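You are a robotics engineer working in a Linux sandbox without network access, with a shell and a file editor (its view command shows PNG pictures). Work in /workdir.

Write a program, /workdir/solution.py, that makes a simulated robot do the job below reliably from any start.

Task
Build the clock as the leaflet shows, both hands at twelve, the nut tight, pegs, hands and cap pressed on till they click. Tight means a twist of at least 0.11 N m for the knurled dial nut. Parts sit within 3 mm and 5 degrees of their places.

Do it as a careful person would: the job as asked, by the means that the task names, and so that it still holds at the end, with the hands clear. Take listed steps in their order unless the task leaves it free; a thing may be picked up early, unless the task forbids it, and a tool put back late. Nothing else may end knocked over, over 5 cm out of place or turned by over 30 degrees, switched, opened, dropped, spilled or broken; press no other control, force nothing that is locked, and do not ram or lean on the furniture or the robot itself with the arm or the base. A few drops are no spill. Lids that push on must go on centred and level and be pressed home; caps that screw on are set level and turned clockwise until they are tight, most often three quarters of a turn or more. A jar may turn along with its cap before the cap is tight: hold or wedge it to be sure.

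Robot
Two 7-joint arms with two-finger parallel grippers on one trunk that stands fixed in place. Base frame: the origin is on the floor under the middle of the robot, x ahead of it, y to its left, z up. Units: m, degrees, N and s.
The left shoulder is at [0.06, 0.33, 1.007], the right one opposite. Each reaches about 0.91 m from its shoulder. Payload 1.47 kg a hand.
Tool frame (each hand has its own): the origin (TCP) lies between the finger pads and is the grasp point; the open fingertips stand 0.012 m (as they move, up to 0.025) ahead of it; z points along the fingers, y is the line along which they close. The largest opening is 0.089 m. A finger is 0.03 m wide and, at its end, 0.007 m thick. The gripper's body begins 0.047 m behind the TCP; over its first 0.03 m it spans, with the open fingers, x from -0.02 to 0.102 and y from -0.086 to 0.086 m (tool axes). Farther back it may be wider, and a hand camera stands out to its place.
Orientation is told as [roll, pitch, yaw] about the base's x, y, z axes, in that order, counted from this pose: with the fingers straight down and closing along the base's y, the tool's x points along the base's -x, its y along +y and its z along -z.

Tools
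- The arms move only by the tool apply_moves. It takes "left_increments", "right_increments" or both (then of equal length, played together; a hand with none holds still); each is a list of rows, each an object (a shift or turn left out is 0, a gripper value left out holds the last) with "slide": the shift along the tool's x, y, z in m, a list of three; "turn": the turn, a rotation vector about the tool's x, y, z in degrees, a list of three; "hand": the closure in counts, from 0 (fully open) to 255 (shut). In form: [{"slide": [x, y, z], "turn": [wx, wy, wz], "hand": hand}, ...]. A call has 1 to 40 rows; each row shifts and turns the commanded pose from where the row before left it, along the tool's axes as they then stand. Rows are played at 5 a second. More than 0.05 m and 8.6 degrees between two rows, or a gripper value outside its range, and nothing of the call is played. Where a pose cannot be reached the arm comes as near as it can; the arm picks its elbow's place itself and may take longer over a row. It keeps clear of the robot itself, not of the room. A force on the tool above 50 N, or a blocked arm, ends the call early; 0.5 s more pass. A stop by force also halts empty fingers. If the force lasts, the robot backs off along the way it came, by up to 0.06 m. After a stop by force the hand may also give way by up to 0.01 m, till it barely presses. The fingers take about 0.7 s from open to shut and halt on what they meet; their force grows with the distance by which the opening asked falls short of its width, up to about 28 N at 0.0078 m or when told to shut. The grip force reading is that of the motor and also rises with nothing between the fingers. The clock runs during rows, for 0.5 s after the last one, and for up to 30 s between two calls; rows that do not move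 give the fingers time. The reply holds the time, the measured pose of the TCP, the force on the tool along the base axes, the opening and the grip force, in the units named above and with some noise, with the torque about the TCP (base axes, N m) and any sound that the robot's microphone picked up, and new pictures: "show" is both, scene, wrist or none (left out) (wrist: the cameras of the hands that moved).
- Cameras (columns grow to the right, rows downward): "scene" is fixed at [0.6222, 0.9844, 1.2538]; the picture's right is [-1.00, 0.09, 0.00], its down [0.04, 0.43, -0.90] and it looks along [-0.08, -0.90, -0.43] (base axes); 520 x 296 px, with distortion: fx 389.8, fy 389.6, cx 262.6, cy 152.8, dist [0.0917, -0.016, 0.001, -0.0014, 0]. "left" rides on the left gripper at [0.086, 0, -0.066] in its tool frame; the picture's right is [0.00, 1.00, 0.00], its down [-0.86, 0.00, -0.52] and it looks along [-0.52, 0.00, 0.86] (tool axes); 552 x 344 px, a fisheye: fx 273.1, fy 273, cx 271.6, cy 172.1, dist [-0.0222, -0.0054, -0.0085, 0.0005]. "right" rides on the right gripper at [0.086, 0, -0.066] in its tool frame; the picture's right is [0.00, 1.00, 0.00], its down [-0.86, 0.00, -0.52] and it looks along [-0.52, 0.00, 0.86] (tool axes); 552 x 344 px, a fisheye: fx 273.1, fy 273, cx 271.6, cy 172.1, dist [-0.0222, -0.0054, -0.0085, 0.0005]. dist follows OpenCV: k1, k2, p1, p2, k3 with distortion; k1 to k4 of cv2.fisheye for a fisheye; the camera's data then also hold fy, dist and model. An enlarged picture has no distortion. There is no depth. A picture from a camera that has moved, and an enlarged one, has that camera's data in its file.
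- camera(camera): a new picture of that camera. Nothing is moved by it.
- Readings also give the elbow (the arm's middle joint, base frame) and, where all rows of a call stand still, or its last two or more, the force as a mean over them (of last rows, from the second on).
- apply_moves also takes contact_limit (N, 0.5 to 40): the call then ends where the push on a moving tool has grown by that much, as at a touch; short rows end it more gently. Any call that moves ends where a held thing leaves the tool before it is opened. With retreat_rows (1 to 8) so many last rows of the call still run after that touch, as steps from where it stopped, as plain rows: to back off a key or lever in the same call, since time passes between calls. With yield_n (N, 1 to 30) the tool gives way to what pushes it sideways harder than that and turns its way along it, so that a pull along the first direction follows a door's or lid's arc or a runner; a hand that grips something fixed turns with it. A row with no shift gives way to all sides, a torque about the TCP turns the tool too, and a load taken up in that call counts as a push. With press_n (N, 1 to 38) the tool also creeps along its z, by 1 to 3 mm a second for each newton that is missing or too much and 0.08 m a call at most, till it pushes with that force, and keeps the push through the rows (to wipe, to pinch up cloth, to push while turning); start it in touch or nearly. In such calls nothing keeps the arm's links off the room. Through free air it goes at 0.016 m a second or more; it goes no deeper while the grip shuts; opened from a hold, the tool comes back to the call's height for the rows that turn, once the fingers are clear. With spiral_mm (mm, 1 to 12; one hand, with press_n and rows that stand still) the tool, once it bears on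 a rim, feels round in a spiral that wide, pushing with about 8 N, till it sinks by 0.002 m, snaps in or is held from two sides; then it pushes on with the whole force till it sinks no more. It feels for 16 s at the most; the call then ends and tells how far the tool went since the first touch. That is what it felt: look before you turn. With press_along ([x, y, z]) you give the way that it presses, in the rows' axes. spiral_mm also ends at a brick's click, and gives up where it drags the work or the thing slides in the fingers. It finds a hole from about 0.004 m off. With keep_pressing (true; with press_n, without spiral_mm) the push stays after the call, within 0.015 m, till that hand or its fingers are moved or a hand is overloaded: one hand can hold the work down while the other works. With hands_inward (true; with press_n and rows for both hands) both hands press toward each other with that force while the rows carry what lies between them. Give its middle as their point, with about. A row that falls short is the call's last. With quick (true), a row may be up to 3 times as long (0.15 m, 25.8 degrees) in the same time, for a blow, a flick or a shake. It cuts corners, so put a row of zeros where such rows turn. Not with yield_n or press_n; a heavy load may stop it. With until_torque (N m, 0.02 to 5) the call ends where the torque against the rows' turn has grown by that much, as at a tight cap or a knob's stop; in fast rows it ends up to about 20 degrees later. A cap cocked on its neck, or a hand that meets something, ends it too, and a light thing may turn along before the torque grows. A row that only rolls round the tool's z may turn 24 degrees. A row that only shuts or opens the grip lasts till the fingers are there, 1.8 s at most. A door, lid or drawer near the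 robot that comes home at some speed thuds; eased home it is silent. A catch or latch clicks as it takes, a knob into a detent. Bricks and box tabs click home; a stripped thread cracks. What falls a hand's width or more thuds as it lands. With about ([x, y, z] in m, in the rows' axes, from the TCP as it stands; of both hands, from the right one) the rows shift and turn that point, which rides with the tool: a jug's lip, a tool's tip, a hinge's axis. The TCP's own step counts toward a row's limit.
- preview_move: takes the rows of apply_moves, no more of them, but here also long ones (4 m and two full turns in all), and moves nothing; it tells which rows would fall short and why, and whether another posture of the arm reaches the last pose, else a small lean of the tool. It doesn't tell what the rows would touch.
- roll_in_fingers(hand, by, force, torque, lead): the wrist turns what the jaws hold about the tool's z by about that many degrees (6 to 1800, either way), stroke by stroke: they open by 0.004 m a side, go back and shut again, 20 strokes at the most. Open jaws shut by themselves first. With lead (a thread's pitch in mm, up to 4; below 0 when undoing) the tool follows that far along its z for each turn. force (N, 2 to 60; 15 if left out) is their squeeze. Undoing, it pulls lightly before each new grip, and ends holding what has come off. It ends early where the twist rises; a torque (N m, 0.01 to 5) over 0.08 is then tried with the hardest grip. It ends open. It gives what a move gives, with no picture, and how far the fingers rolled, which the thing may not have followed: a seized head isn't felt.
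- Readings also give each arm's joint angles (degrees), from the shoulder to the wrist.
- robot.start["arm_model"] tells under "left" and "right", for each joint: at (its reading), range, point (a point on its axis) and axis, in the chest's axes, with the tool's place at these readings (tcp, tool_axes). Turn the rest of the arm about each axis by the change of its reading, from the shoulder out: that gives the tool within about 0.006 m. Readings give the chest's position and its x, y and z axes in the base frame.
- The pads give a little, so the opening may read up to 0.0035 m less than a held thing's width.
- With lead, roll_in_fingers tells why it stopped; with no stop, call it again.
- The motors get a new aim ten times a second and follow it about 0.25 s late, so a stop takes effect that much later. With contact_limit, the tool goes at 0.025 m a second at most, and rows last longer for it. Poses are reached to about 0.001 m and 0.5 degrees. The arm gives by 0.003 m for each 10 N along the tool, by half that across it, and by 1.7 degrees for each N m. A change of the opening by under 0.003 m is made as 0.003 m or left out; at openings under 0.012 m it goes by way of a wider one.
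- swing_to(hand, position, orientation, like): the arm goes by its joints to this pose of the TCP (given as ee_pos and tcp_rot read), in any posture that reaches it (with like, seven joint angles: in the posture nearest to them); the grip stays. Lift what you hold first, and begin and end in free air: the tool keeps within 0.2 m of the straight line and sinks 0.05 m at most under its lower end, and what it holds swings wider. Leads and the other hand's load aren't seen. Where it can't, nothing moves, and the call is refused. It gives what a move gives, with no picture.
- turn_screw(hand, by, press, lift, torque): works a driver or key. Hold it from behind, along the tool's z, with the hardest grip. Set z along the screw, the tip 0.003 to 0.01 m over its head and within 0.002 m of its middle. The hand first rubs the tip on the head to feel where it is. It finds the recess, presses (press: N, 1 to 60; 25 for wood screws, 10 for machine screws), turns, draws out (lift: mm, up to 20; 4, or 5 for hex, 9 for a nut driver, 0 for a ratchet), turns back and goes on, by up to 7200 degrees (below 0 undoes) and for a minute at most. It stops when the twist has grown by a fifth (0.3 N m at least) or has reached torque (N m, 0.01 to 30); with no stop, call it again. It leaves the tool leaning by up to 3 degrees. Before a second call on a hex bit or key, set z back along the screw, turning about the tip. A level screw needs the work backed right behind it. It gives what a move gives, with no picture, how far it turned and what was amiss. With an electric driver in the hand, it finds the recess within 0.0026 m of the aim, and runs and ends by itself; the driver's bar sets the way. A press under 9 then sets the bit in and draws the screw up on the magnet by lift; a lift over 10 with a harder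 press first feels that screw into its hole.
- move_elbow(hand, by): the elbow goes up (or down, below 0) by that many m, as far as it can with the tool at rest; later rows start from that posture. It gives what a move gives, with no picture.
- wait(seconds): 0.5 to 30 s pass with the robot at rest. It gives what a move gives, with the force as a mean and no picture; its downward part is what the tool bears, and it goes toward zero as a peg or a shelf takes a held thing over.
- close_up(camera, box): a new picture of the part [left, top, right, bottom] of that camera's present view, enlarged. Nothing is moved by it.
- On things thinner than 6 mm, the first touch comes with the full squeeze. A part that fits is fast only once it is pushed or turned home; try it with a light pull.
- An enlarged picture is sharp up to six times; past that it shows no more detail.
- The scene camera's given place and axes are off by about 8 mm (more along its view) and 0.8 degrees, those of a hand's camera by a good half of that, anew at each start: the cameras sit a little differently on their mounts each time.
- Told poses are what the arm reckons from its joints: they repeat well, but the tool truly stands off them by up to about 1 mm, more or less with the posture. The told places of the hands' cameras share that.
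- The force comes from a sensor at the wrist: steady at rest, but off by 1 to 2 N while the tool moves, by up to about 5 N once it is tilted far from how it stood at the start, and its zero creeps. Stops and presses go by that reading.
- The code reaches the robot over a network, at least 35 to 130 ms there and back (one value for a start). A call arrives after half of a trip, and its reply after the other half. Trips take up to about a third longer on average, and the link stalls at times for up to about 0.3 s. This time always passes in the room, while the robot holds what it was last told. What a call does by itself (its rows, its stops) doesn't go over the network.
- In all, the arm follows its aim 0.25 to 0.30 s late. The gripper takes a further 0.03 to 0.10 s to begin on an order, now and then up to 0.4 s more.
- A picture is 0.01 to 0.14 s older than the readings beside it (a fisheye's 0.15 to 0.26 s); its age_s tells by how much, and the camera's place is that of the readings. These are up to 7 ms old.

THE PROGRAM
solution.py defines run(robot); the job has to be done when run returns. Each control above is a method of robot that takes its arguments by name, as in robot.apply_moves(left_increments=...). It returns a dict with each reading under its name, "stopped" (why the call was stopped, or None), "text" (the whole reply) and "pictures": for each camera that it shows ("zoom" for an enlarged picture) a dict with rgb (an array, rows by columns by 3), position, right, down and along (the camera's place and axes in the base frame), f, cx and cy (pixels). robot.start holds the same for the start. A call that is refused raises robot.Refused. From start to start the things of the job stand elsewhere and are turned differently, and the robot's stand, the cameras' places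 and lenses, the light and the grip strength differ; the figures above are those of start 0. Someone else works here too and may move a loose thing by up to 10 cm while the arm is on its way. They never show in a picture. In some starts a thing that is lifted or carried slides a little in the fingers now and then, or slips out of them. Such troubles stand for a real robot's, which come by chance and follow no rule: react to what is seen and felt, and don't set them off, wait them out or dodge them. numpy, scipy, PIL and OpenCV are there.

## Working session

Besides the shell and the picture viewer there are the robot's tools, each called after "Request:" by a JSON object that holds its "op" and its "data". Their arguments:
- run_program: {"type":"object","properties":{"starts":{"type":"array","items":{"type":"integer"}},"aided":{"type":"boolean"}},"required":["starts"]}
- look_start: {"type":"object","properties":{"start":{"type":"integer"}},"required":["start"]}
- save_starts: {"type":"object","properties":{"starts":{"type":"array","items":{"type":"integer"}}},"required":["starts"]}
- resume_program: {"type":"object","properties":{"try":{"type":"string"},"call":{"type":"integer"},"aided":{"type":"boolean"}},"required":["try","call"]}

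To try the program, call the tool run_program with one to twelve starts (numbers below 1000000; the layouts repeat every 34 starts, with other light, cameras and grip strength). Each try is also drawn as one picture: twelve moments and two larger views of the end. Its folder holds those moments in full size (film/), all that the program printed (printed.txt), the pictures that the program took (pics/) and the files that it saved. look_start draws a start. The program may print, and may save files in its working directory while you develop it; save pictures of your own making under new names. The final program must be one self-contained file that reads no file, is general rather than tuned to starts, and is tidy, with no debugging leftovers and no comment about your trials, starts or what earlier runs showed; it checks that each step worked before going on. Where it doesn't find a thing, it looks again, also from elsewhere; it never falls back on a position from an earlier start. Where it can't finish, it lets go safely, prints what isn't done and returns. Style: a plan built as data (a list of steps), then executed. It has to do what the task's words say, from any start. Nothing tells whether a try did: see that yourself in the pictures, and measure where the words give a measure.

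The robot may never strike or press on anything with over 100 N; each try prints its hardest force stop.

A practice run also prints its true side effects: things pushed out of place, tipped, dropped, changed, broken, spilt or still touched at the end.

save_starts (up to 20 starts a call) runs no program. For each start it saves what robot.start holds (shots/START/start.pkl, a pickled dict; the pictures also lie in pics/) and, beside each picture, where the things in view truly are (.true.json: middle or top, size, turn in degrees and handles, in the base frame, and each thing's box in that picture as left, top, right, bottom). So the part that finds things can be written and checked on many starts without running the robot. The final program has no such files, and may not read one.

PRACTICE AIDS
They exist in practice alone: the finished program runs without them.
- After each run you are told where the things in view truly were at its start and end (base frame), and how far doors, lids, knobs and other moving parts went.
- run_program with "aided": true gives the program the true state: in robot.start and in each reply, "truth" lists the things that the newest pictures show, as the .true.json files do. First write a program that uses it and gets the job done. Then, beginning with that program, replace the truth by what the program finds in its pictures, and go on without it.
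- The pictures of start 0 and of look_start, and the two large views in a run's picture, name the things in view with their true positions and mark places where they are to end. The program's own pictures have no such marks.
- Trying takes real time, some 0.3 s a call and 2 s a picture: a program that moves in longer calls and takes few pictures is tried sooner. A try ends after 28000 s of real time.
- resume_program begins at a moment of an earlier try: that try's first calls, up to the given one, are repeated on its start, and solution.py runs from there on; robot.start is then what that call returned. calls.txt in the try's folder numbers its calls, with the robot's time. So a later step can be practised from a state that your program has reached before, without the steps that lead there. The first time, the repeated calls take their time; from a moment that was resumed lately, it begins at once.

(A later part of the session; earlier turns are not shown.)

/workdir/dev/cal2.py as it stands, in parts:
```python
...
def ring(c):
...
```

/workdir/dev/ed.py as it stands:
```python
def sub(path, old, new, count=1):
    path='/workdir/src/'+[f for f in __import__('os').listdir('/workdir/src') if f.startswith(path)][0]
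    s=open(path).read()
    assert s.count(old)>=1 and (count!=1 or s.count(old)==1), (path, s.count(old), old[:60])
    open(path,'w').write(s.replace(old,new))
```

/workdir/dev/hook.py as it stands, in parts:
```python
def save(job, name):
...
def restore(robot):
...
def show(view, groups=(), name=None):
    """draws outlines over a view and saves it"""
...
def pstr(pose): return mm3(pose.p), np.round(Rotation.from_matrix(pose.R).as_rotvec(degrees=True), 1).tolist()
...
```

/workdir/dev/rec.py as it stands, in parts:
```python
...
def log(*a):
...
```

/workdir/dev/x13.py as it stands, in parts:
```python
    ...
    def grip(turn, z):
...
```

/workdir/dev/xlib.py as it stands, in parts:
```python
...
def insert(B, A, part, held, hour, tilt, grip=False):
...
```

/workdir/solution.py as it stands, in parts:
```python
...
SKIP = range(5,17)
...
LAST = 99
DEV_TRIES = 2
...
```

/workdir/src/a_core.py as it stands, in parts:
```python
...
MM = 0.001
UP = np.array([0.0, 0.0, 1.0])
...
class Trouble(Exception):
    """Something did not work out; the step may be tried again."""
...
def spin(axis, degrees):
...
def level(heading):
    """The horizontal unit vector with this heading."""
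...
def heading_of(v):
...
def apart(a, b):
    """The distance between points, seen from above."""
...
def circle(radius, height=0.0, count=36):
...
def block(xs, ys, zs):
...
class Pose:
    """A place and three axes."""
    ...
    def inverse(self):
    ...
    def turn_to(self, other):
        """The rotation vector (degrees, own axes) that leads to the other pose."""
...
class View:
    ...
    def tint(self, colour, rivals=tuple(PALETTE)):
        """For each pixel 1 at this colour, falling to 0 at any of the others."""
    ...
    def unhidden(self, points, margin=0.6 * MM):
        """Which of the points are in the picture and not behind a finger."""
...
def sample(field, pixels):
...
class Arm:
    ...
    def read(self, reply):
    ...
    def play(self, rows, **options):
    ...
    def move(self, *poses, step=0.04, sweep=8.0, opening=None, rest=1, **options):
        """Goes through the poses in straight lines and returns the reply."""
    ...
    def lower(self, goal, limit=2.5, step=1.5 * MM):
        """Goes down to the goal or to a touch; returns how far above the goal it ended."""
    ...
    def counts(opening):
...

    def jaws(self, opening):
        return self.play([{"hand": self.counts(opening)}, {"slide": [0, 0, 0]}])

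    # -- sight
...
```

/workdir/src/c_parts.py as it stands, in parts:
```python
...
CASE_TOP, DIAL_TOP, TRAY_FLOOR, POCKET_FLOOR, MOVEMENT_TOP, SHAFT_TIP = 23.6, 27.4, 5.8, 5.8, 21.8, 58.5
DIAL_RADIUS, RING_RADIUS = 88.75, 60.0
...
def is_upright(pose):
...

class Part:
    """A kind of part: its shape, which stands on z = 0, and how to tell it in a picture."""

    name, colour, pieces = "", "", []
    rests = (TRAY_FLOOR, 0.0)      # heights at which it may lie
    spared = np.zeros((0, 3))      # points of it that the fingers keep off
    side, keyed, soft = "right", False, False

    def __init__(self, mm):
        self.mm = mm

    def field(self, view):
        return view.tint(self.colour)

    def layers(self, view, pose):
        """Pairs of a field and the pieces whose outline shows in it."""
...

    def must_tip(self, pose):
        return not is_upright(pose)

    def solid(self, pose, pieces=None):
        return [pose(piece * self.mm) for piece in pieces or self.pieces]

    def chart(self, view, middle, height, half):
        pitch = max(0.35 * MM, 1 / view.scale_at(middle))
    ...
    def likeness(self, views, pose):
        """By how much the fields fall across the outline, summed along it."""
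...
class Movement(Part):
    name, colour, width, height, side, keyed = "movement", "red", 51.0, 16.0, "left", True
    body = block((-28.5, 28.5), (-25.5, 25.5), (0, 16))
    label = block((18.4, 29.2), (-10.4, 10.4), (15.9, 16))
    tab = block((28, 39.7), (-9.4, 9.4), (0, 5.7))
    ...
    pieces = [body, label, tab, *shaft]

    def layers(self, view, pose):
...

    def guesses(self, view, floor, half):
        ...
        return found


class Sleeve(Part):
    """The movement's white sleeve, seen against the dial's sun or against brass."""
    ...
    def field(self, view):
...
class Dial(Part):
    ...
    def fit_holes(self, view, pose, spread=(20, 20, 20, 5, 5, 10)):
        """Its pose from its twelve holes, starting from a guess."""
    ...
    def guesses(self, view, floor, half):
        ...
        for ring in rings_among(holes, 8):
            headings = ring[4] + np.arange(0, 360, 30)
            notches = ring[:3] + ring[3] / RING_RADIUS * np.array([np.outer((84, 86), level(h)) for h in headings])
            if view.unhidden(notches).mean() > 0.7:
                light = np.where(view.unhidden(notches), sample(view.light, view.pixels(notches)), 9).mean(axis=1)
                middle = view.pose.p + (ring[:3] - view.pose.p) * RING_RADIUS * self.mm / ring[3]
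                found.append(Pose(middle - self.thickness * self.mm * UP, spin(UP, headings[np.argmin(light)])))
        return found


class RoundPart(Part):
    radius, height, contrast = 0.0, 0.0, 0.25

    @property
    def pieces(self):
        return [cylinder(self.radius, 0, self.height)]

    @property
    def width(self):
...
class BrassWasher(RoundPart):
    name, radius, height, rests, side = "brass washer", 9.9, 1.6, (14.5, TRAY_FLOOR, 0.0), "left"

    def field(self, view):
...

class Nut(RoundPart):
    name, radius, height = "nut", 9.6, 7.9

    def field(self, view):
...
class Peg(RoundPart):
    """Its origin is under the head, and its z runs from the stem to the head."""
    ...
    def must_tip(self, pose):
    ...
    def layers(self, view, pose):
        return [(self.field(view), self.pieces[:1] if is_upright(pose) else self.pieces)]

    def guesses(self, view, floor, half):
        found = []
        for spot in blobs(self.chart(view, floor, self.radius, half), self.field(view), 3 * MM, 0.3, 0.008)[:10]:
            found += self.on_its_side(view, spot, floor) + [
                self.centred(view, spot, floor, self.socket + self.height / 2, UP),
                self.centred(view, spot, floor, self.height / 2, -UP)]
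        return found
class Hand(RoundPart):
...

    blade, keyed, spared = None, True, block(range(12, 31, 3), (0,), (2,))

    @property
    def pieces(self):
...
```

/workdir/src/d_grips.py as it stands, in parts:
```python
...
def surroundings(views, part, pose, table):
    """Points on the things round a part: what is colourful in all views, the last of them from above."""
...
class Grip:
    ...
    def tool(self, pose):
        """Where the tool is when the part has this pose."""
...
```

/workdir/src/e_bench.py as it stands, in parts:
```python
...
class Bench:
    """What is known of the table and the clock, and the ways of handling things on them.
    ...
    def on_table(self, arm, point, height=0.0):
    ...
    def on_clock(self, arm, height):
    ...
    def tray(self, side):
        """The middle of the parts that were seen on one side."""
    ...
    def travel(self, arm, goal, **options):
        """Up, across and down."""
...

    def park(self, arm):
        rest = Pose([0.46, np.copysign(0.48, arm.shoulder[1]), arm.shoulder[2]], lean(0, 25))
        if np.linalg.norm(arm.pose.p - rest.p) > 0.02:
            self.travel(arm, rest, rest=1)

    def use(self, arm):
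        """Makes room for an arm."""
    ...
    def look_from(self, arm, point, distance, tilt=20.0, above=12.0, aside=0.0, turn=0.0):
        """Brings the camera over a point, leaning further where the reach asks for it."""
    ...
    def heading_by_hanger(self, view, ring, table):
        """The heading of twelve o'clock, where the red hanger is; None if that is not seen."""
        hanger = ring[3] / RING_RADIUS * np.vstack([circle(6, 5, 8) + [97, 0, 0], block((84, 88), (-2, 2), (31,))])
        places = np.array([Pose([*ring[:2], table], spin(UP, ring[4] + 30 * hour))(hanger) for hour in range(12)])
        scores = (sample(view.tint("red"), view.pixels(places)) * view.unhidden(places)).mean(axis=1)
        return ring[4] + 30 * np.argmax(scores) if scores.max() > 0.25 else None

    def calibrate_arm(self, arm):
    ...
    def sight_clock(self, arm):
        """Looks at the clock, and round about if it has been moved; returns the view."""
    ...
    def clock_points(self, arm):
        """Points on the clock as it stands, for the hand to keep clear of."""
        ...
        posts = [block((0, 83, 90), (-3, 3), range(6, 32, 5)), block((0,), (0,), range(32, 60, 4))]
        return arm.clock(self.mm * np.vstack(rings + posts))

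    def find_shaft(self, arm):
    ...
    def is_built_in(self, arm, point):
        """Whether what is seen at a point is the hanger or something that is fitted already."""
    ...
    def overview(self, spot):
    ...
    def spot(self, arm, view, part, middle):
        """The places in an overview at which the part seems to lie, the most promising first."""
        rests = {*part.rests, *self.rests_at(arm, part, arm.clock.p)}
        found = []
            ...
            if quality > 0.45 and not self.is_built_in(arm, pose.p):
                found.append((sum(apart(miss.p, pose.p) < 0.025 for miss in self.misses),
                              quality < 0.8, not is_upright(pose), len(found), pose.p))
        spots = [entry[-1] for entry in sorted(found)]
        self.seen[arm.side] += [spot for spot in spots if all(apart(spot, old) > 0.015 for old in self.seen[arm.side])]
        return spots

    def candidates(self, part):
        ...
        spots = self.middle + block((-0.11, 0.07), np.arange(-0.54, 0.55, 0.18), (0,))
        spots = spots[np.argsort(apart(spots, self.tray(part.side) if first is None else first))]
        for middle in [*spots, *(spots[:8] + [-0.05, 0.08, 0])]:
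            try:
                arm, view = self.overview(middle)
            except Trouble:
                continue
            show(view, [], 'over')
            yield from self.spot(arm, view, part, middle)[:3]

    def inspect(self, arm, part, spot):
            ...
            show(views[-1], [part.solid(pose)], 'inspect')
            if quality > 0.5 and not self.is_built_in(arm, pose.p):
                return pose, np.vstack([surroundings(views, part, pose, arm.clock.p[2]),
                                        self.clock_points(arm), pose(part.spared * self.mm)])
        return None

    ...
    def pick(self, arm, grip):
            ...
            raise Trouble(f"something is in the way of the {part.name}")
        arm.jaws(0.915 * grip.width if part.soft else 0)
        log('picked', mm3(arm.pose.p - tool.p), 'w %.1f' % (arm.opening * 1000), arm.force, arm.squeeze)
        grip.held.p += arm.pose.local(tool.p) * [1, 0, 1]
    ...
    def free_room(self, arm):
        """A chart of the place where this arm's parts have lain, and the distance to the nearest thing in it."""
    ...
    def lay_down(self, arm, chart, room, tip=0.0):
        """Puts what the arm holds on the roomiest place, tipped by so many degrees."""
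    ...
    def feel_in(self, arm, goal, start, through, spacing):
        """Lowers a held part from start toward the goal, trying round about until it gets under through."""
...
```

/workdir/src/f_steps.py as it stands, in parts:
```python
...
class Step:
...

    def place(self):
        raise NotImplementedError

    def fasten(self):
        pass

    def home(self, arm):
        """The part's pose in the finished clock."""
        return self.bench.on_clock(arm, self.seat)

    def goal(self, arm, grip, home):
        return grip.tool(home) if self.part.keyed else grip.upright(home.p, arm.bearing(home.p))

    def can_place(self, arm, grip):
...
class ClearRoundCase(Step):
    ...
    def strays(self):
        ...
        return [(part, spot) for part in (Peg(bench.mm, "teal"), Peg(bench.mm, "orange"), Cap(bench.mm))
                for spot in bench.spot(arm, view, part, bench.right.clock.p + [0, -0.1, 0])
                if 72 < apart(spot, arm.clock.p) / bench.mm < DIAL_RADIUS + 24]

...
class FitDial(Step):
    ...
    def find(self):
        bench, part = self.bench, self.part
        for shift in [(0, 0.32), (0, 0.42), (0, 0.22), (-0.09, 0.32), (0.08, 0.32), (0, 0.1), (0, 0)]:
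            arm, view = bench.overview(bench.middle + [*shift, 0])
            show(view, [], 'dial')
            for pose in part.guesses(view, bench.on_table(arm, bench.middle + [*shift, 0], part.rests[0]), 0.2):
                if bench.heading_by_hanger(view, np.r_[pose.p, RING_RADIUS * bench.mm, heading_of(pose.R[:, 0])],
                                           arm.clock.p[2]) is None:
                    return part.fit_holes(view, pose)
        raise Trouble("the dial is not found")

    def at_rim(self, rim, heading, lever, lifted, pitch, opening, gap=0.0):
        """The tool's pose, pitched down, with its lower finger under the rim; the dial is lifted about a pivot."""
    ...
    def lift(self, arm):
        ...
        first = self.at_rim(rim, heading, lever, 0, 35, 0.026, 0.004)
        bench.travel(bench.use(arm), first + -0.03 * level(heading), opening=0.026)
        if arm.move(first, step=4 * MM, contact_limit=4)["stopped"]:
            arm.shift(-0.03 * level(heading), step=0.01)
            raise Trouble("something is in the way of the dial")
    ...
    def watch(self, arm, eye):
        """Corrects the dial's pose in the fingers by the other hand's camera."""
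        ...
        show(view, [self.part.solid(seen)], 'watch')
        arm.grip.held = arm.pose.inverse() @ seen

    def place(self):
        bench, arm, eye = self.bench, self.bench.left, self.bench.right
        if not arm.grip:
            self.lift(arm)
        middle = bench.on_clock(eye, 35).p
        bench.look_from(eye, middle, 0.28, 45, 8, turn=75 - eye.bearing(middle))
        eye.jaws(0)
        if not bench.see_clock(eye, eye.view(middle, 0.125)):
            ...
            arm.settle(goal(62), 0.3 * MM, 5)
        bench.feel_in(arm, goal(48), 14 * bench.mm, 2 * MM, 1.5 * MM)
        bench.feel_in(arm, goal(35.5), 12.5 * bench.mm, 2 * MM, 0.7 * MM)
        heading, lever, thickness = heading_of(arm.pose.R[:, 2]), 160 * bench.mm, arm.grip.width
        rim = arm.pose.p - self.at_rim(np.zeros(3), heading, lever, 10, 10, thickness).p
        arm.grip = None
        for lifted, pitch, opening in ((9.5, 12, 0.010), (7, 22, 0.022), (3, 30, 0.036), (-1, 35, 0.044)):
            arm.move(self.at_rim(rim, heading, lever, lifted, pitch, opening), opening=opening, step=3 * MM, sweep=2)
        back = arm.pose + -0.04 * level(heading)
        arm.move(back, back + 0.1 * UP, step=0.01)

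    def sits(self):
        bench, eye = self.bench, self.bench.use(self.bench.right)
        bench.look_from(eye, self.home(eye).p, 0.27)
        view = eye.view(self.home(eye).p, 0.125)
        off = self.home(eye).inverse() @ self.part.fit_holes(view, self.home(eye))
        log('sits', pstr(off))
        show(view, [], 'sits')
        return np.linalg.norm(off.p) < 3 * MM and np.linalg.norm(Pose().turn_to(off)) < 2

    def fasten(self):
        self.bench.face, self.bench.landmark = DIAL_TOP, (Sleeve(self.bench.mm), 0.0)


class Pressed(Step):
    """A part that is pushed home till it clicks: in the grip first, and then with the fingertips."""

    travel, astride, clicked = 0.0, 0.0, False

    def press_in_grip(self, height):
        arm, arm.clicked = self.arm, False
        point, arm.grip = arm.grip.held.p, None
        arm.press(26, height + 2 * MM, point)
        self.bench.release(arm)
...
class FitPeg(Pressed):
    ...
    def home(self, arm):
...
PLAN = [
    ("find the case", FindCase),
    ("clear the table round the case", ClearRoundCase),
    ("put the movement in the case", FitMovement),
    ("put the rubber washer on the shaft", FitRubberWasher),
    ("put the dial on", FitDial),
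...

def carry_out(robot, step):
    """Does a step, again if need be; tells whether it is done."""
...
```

View /workdir/v/a.png

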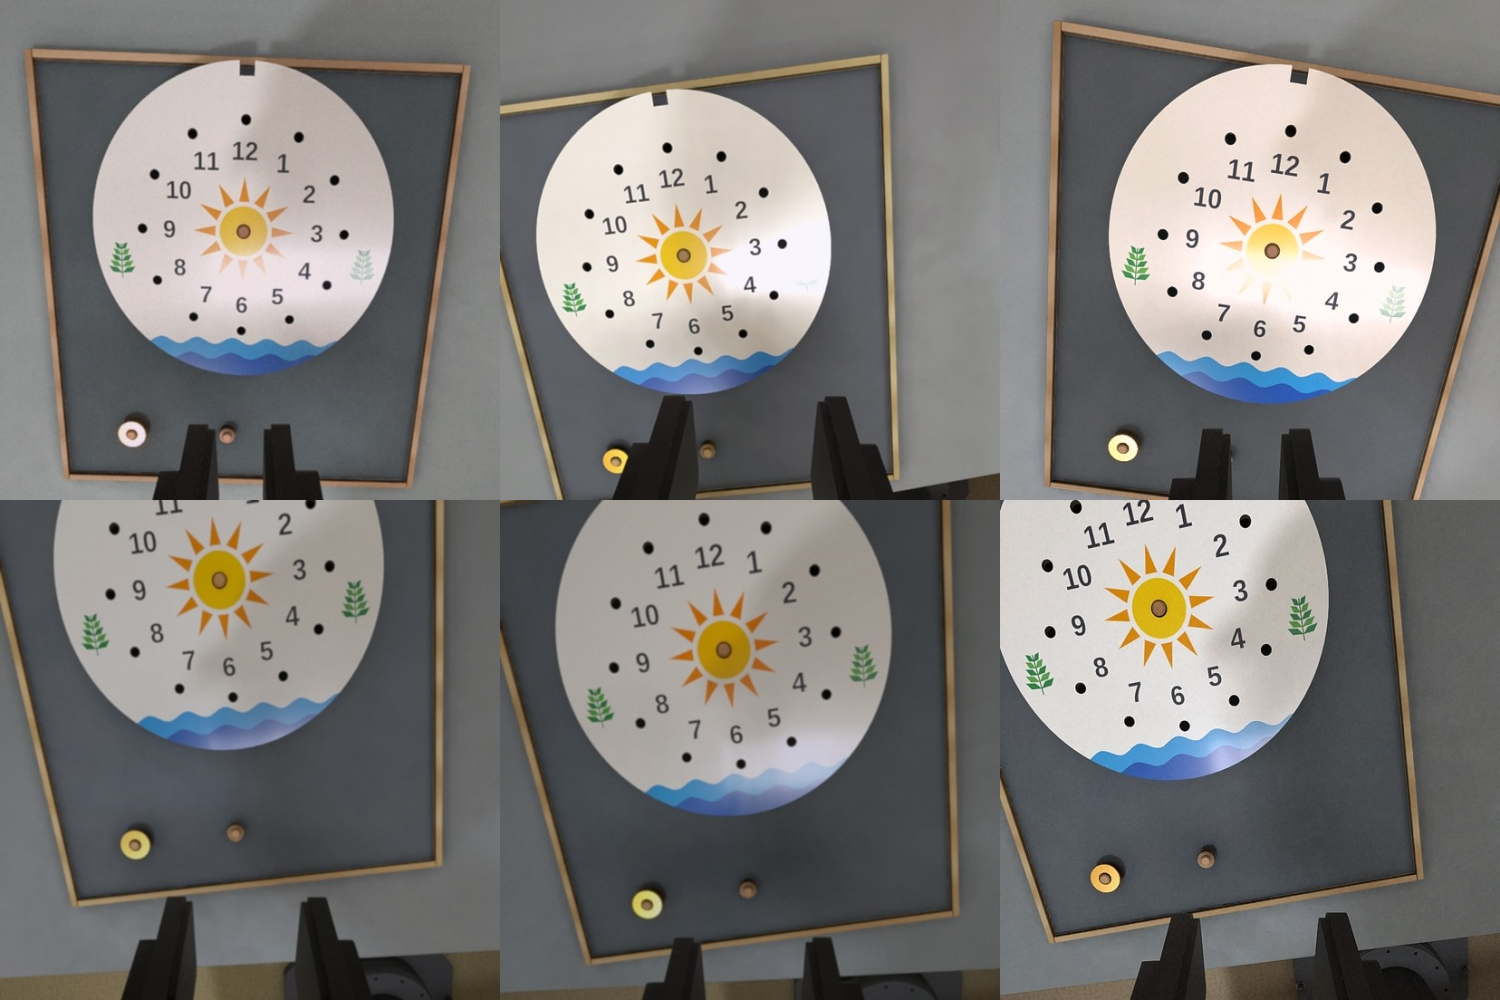

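```bash
cd /workdir && cp -r src /tmp/src_041 && python - <<'E'
import sys; sys.path.insert(0,'dev')
from ed import sub
# 1 dial heading
sub('c','''            headings = ring[4] + np.arange(0, 360, 30)
            notches = ring[:3] + ring[3] / RING_RADIUS * np.array([np.outer((84, 86), level(h)) for h in headings])
            if view.unhidden(notches).mean() > 0.7:
                light = np.where(view.unhidden(notches), sample(view.light, view.pixels(notches)), 9).mean(axis=1)
                middle = view.pose.p + (ring[:3] - view.pose.p) * RING_RADIUS * self.mm / ring[3]
                found.append(Pose(middle - self.thickness * self.mm * UP, spin(UP, headings[np.argmin(light)])))
        return found
''','''            headings = ring[4] + np.arange(0, 360, 30)
            scores = [self.signs_of_twelve(view, ring, heading) for heading in headings]
            log('twelve', np.round(scores, 2))
            if max(scores) > 0.4:
                middle = view.pose.p + (ring[:3] - view.pose.p) * RING_RADIUS * self.mm / ring[3]
                found.append(Pose(middle - self.thickness * self.mm * UP, spin(UP, headings[np.argmax(scores)])))
        return found

    @staticmethod
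    def signs_of_twelve(view, ring, heading):
        """How plainly the rim has a dark notch at this heading and the blue wave opposite."""
        rim = ring[:3] + ring[3] * 84 / RING_RADIUS * np.array([level(heading + turn)
                                                                for turn in (0, -7, 7, 155, 180, 205)])
        seen, pixels = view.unhidden(rim), view.pixels(rim)
        light, blue = sample(view.light, pixels), sample(view.tint("blue", ("grey",)), pixels) * seen
        return max(light[1:3].min() - light[0], 0) * seen[:3].all() + blue[3:].mean()
''')
# 2 telling parts apart
sub('c','''    side, keyed, soft = "right", False, False
''','''    plain = 18.0                   # its likeness in a plain view
    side, keyed, soft = "right", False, False
''')
sub('c','''    def must_tip(self, pose):
        return not is_upright(pose)
''','''    def must_tip(self, pose):
        return not is_upright(pose)

    def convinces(self, views, pose):
        """Whether what was fitted is this part and not something like it."""
        return self.likeness(views, pose) > 0.4 * self.plain
''')
sub('c','''    name, colour, width, height, side, keyed = "movement", "red", 51.0, 16.0, "left", True
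''','''    name, colour, width, height = "movement", "red", 51.0, 16.0
    side, keyed, plain = "left", True, 42.0
''')
sub('c','''    name, radius, height, rests, side = "brass washer", 9.9, 1.6, (14.5, TRAY_FLOOR, 0.0), "left"
''','''    name, radius, height, rests = "brass washer", 9.9, 1.6, (14.5, TRAY_FLOOR, 0.0)
    side, plain = "left", 28.0
''')
sub('c','''    name, radius, height = "nut", 9.6, 7.9
''','''    name, radius, height, plain = "nut", 9.6, 7.9, 27.0
''')
sub('c','''    blade, keyed, spared = None, True, block(range(12, 31, 3), (0,), (2,))
''','''    blade, keyed, plain, spared = None, True, 45.0, block(range(12, 31, 3), (0,), (2,))
''')
sub('c','''        return [(self.field(view), self.pieces[:1] if is_upright(pose) else self.pieces)]
''','''        return [(self.field(view), self.pieces[:1] if is_upright(pose) else self.pieces)]

    def convinces(self, views, pose):
        """The cap has no stem, and a hand's blade is longer than one."""
        axis = pose(block((0,), (0,), (4, -9.5, -19, -27)) * self.mm)
        head, stem, *beyond = np.median([sample(self.field(view), view.pixels(axis)) for view in views], axis=0)
        return super().convinces(views, pose) and (is_upright(pose) or stem > 0.4 * head > min(beyond))
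''')
sub('e','''        """The places in an overview at which the part seems to lie, the most promising first."""
''','''        """The places in an overview at which the part seems to lie, each after its doubts, the best first."""
''')
sub('e','''                found.append((sum(apart(miss.p, pose.p) < 0.025 for miss in self.misses),
                              quality < 0.8, not is_upright(pose), len(found), pose.p))
        spots = [entry[-1] for entry in sorted(found)]
        self.seen[arm.side] += [spot for spot in spots if all(apart(spot, old) > 0.015 for old in self.seen[arm.side])]
        return spots
''','''                faint = part.likeness([view], pose) < 0.65 * part.plain
                failures = sum(apart(miss.p, pose.p) < 0.025 for miss in self.misses)
                found.append((faint + 0.5 * failures + 0.2 * (quality < 0.8) + 0.1 * (not is_upright(pose)), pose.p))
                if not faint and all(apart(pose.p, old) > 0.015 for old in self.seen[arm.side]):
                    self.seen[arm.side].append(pose.p)
        return sorted(found, key=lambda entry: entry[0])
''')
sub('e','''        for middle in [*spots, *(spots[:8] + [-0.05, 0.08, 0])]:
            try:
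                arm, view = self.overview(middle)
            except Trouble:
                continue
            show(view, [], 'over')
            yield from self.spot(arm, view, part, middle)[:3]
''','''        for middles in ([near, *spots[:4]], spots[4:], spots[:8] + [-0.05, 0.08, 0]):
            doubtful = []
            for middle in middles:
                try:
                    arm, view = self.overview(middle)
                except Trouble:
                    continue
                show(view, [], 'over')
                for doubts, spot in self.spot(arm, view, part, middle)[:3]:
                    if doubts < 1:
                        yield spot
                    elif all(apart(spot, other) > 0.01 for other in doubtful):
                        doubtful.append(spot)
            yield from doubtful[:4]
''')
sub('e','''        spots = spots[np.argsort(apart(spots, self.tray(part.side) if first is None else first))]
''','''        near = self.tray(part.side) if first is None else first
        spots = spots[np.argsort(apart(spots, near))]
''')
sub('e','''            if quality > 0.5 and not self.is_built_in(arm, pose.p):
                return pose, np.vstack([surroundings(views, part, pose, arm.clock.p[2]),
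                                        self.clock_points(arm), pose(part.spared * self.mm)])
''','''            if quality > 0.5 and part.convinces(views, pose) and not self.is_built_in(arm, pose.p):
                things = [self.clock_points(arm), pose(part.spared * self.mm)]
                if rests == part.rests:
                    things.append(surroundings(views, part, pose, arm.clock.p[2]))
                return pose, np.vstack(things)
''')
sub('e','''        return arm.clock(self.mm * np.vstack(rings + posts))
''','''        pegs = [RING_RADIUS * level(-30 * hour) + circle(Peg.radius, DIAL_TOP + height, 12)
                for hour in self.pegs for height in (4, Peg.height)]
        return arm.clock(self.mm * np.vstack(rings + posts + pegs))
''')
sub('f','''                for spot in bench.spot(arm, view, part, bench.right.clock.p + [0, -0.1, 0])
                if 72 <''','''                for doubts, spot in bench.spot(arm, view, part, bench.right.clock.p + [0, -0.1, 0])
                if doubts < 1 and 72 <''')
# 3
sub('a','''    def jaws(self, opening):
        return self.play([{"hand": self.counts(opening)}, {"slide": [0, 0, 0]}])
''','''    def jaws(self, opening, rest=1):
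        return self.play([{"hand": self.counts(opening)}] + [{"slide": [0, 0, 0]}] * rest)
''')
sub('e','''        arm.jaws(0.915 * grip.width if part.soft else 0)
''','''        arm.jaws(0.915 * grip.width if part.soft else 0, rest=1 + 3 * part.soft)
''')
# 4 dial step
sub('e','''        if np.linalg.norm(arm.pose.p - rest.p) > 0.02:
            self.travel(arm, rest, rest=1)
''','''        if arm.grip and isinstance(arm.grip.part, Dial):
            arm.move(arm.grip.tool(arm.grip.source) + 0.06 * UP, step=0.025)
        elif np.linalg.norm(arm.pose.p - rest.p) > 0.02:
            self.travel(arm, rest, rest=1)
''')
sub('e','''    def park(self, arm):
''','''    def park(self, arm):
        """Takes an arm out of the other's way; the dial waits over the place that it came from."""
''')
sub('f','''        for shift in [(0, 0.32), (0, 0.42), (0, 0.22), (-0.09, 0.32), (0.08, 0.32), (0, 0.1), (0, 0)]:
            arm, view = bench.overview(bench.middle + [*shift, 0])
            show(view, [], 'dial')
            for pose in part.guesses(view, bench.on_table(arm, bench.middle + [*shift, 0], part.rests[0]), 0.2):
                if bench.heading_by_hanger(view, np.r_[pose.p, RING_RADIUS * bench.mm, heading_of(pose.R[:, 0])],
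                                           arm.clock.p[2]) is None:
                    return part.fit_holes(view, pose)
''','''        for shift in [(0.04, 0.32), (0.04, 0.42), (0.04, 0.22), (-0.06, 0.32), (0.12, 0.32), (0, 0.1)]:
            spot = bench.middle + [*shift, 0]
            for _ in range(3):
                arm, view = bench.overview(spot)
                show(view, [], 'dial')
                poses = part.guesses(view, bench.on_table(arm, spot, part.rests[0]), 0.2)
                if not poses:
                    break
                if apart(poses[0].p, spot) < 0.03:
                    return part.fit_holes(view, poses[0])
                spot = poses[0].p
''')
sub('f','''        bench.travel(bench.use(arm), first + -0.03 * level(heading), opening=0.026)
        if arm.move(first, step=4 * MM, contact_limit=4)["stopped"]:
''','''        before = first + -0.03 * level(heading)
        bench.travel(bench.use(arm), before + 0.03 * UP, opening=0.026)
        if arm.move(before, first, step=4 * MM, contact_limit=4)["stopped"]:
''')
sub('f','''            self.lift(arm)
        middle = bench.on_clock(eye, 35).p
''','''            self.lift(arm)
        bench.sight_clock(eye)
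        middle = bench.on_clock(eye, 35).p
''')
sub('f','''        bench.feel_in(arm, goal(48), 14 * bench.mm, 2 * MM, 1.5 * MM)
        bench.feel_in(arm, goal(35.5), 12.5 * bench.mm, 2 * MM, 0.7 * MM)
        heading, lever, thickness = heading_of(arm.pose.R[:, 2]), 160 * bench.mm, arm.grip.width
        rim = arm.pose.p - self.at_rim(np.zeros(3), heading, lever, 10, 10, thickness).p
        arm.grip = None
        for lifted, pitch, opening in ((9.5, 12, 0.010), (7, 22, 0.022), (3, 30, 0.036), (-1, 35, 0.044)):
            arm.move(self.at_rim(rim, heading, lever, lifted, pitch, opening), opening=opening, step=3 * MM, sweep=2)
        back = arm.pose + -0.04 * level(heading)
        arm.move(back, back + 0.1 * UP, step=0.01)

    def sits(self):
        bench, eye = self.bench, self.bench.use(self.bench.right)
        bench.look_from(eye, self.home(eye).p, 0.27)
        view = eye.view(self.home(eye).p, 0.125)
        off = self.home(eye).inverse() @ self.part.fit_holes(view, self.home(eye))
        log('sits', pstr(off))
        show(view, [], 'sits')
        return np.linalg.norm(off.p) < 3 * MM and np.linalg.norm(Pose().turn_to(off)) < 2

    def fasten(self):
        self.bench.face, self.bench.landmark = DIAL_TOP, (Sleeve(self.bench.mm), 0.0)
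''','''        bench.feel_in(arm, goal(48), 14 * bench.mm, 2 * MM, 1.5 * MM)
        self.watch(arm, eye)
        bench.feel_in(arm, goal(35.5), 12.5 * bench.mm, 2 * MM, 0.7 * MM)
        bench.face, bench.landmark = DIAL_TOP, (Sleeve(bench.mm), 0.0)
        self.ease_down(arm, 10, 160 * bench.mm)

    def ease_down(self, arm, slope, lever):
        """The fingers open and sink from under the rim of the sloping dial, whose far side bears already."""
        heading = heading_of(arm.pose.R[:, 2])
        rim = arm.pose.p - self.at_rim(np.zeros(3), heading, lever, slope, slope, arm.grip.width).p
        arm.grip = None
        for lifted, pitch, opening in ((9.5, 12, 0.010), (7, 22, 0.022), (3, 30, 0.036), (-1, 35, 0.044)):
            arm.move(self.at_rim(rim, heading, lever, lifted, pitch, opening), opening=opening, step=3 * MM, sweep=2)
        back = arm.pose + -0.04 * level(heading)
        arm.move(back, back + 0.1 * UP, step=0.01)

    def sits(self):
        bench, eye = self.bench, self.bench.right
        if bench.face != DIAL_TOP:
            return False
        view = bench.sight_clock(eye)
        off = self.home(eye).inverse() @ self.part.fit_holes(view, self.home(eye))
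        log('sits', pstr(off))
        return np.linalg.norm(off.p) < 3 * MM and np.linalg.norm(Pose().turn_to(off)) < 2

    def give_up(self):
        arm = self.bench.left
        if arm.grip:
            self.bench.park(arm)
            arm.lower(arm.grip.tool(arm.grip.source), 3, 3 * MM)
            self.ease_down(arm, 16, (DIAL_RADIUS + 35) * self.bench.mm)
''')
sub('f','''        arm.grip.held = arm.pose.inverse() @ seen

''','''        arm.grip.held = arm.pose.inverse() @ seen
        log('hanger %.2f' % hanger_shown(view, eye.clock, self.bench.mm))
        if hanger_shown(view, eye.clock, self.bench.mm) < 0.15:
            raise Trouble("the case is not where it was")

''')
sub('e','''        hanger = ring[3] / RING_RADIUS * np.vstack([circle(6, 5, 8) + [97, 0, 0], block((84, 88), (-2, 2), (31,))])
        places = np.array([Pose([*ring[:2], table], spin(UP, ring[4] + 30 * hour))(hanger) for hour in range(12)])
        scores = (sample(view.tint("red"), view.pixels(places)) * view.unhidden(places)).mean(axis=1)
        return ring[4] + 30 * np.argmax(scores) if scores.max() > 0.25 else None
''','''        scores = [hanger_shown(view, Pose([*ring[:2], table], spin(UP, ring[4] + 30 * hour)), ring[3] / RING_RADIUS)
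                  for hour in range(12)]
        return ring[4] + 30 * np.argmax(scores) if max(scores) > 0.25 else None
''')
sub('c','''class Part:
    """A kind''','''def hanger_shown(view, case, mm):
    """The share of the red hanger and post that is seen where a case of this pose has them."""
    points = case(mm * np.vstack([circle(6, 5, 8) + [97, 0, 0], block((84, 88), (-2, 2), (31,))]))
    return np.mean(sample(view.tint("red"), view.pixels(points)) * view.unhidden(points))


class Part:
    """A kind''')
sub('f','''    def fasten(self):
        pass

''','''    def fasten(self):
        pass

    def give_up(self):
        """Puts down what is still held."""
        for arm in self.bench.arms:
            if arm.grip:
                self.bench.lay_down(arm, *self.bench.free_room(arm))

''')
s=open('src/f_steps.py').read()
s=s[:s.index('def carry_out')]+'''def succeeds(robot, action, *details):
    try:
        action(*details)
        return True
    except (Trouble, robot.Refused) as trouble:
        log('TROUBLE', trouble)
        print("  trouble:", trouble)
        return False


def carry_out(robot, step):
    """Does a step, again if need be, or else lets go safely; tells whether it is done."""
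    for count in range(TRIES):
        if succeeds(robot, step.attempt, count > 0):
            return True
        succeeds(robot, step.bench.recover)
    succeeds(robot, step.give_up)
    return False


def run(robot):
    bench, left_over = Bench(robot), []
    for name, kind, *details in PLAN:
        if left_over or not carry_out(robot, kind(bench, *details)):
            left_over.append(name)
    for arm in bench.arms:
        succeeds(robot, bench.park, arm)
    print("Not done: " + "; ".join(left_over) if left_over else "The clock is built.")
'''
open('src/f_steps.py','w').write(s)
sub('f','''    def place(self):
        raise NotImplementedError
''','''    def attempt(self, again):
        if not (again and self.part and self.sits()):
            self.place()
            if not self.sits():
                raise Trouble("the part does not sit in its place")
        self.fasten()

    def place(self):
        raise NotImplementedError
''')
E
cat > dev/main.py <<'E'
def run(robot):
    job = restore(robot); B, first = job if job else (Bench(REC), 0)
    global TRIES
    TRIES = DEV_TRIES; ok = True; t0 = time.time()
    try:
        for i, (name, kind, *details) in list(enumerate(PLAN))[first:LAST]:
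            if i in SKIP: continue
            log('=====', i, name, 'cpu %.0f' % time.process_time())
            if i > first: save((B, i), str(i))
            if not carry_out(REC, kind(B, *details)): print('FAILED', i, name); ok = False; break
        if ok and LAST < len(PLAN): save((B, LAST), str(LAST))
        else:
            for arm in B.arms: succeeds(REC, B.park, arm)
            if ok: print('built')
    except Exception:
        log(traceback.format_exc()); print('CRASH', traceback.format_exc()[-300:])
E
grep -h "inspect" runs/04[01]*/log.txt | awk '{print $4,$5,$(NF-1),$NF}' | sed 's/(\[.*,//' | sort | awk '{k=$1; a[k]=a[k]" "$(NF-1)"/"$NF} END{for(k in a) print k,a[k]}'; python dev/sh.py 041_start0 0 400 3 500 watch,dial,sits
```

```text
orange  0.89/39.9 0.9/37.0 0.93/22.4 0.94/22.3 0.94/37.6 0.96/27.8
cap  0.4/10.1 0.4/10.4 0.42/9.7 0.43/10.0 0.58/11.5 0.84/19.3 0.89/16.9 0.94/31.1 0.97/23.3 0.98/22.9
nut  0.1/5.9 0.11/4.8 0.13/5.0 0.16/11.9 0.16/3.7 0.16/5.1 0.16/5.2 0.17/12.0 0.19/6.9 0.22/7.0 0.25/6.4 0.25/9.0 0.26/6.4 0.27/5.6 0.28/6.3 0.28/6.7 0.29/6.0 0.29/6.2 0.29/6.4 0.3/5.3 0.3/5.4 0.3/5.6 0.3/5.7 0.3/5.8 0.3/5.8 0.3/5.9 0.3/6.8 0.3/9.9 0.31/5.5 0.31/5.6 0.31/6.1 0.33/7.2 0.33/7.9 0.33/8.2 0.33/8.4 0.34/9.0 0.34/9.1 0.36/9.9 0.7/32.4 0.76/28.1 0.77/28.4 0.81/25.0 0.81/27.6
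movement  0.62/33.0 0.62/50.8 0.64/52.7 0.64/54.7 0.65/43.7 0.66/54.4 0.67/47.2
hour  0.85/45.5 0.99/65.2 1.0/55.3 1.0/57.4 1.0/58.0
rubber  0.62/17.2 0.66/18.7 0.84/15.6 0.85/14.3 0.91/19.5 0.91/20.0
minute  0.99/62.2 0.99/66.2 1.0/55.6 1.0/59.4 1.0/67.7
teal  0.79/41.8 0.8/41.9 0.81/40.1 0.89/40.0 0.9/26.2 0.9/41.2 0.91/39.7 0.92/42.2 0.95/42.2 0.95/42.3 0.98/41.3
brass  0.79/34.0 0.81/34.9 0.85/37.5 0.93/31.2 0.99/46.2
7
```

View /workdir/v/a.png

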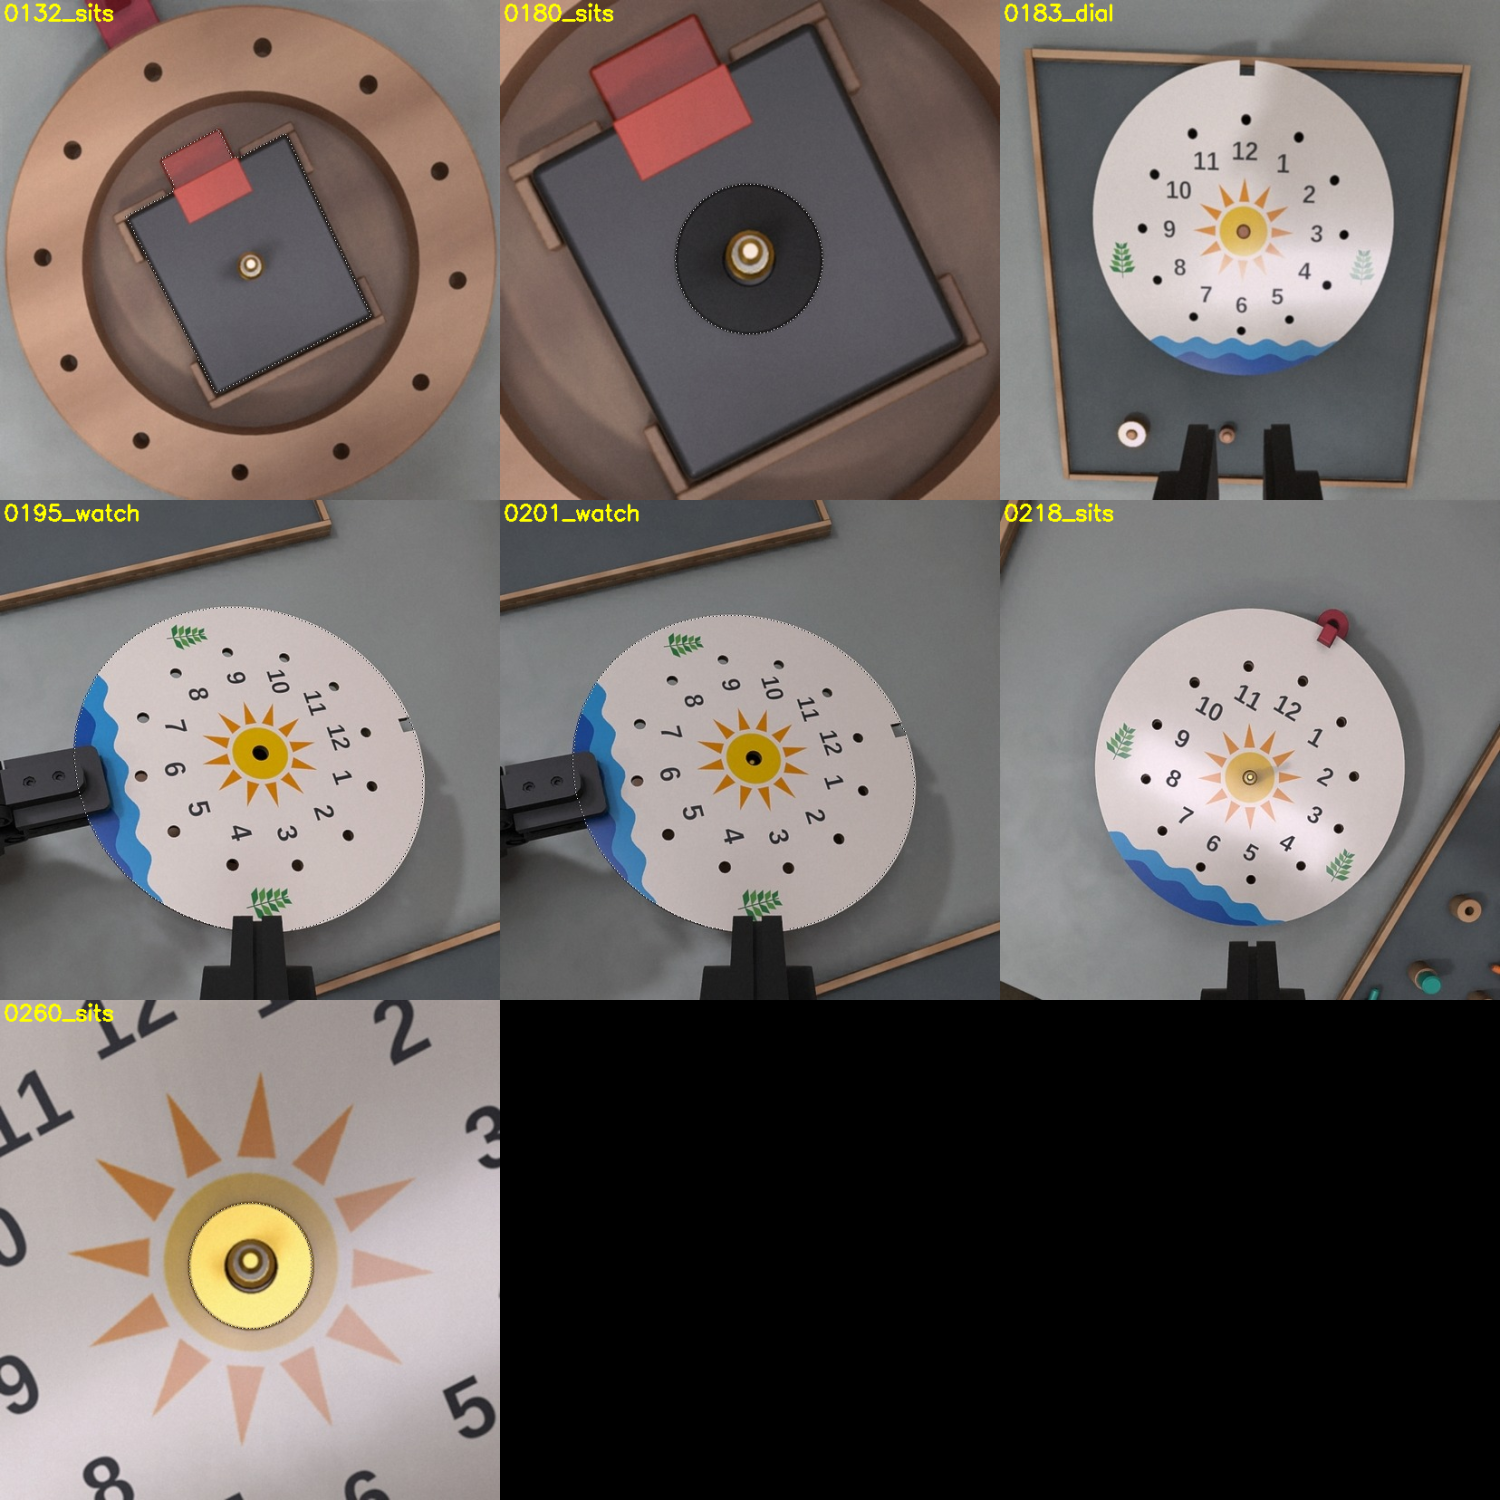

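```bash
cd /workdir && python - <<'E'
import sys; sys.path.insert(0,'dev')
from ed import sub
sub('f','''        log('hanger %.2f' % hanger_shown(view, eye.clock, self.bench.mm))
        if hanger_shown(view, eye.clock, self.bench.mm) < 0.15:
            raise Trouble("the case is not where it was")
''','')
sub('f','''        bench.face, bench.landmark = DIAL_TOP, (Sleeve(bench.mm), 0.0)
''','''        view = eye.view(middle, 0.125)
        log('hanger %.2f' % hanger_shown(view, eye.clock, bench.mm))
        show(view, [], 'hanger')
        if hanger_shown(view, eye.clock, bench.mm) < 0.15:
            raise Trouble("the case is not where it was")
        bench.face, bench.landmark = DIAL_TOP, (Sleeve(bench.mm), 0.0)
''')
E
python -m pyflakes --version 2>/dev/null; TRIES=4 python dev/build.py
```

```text
(no output)
```

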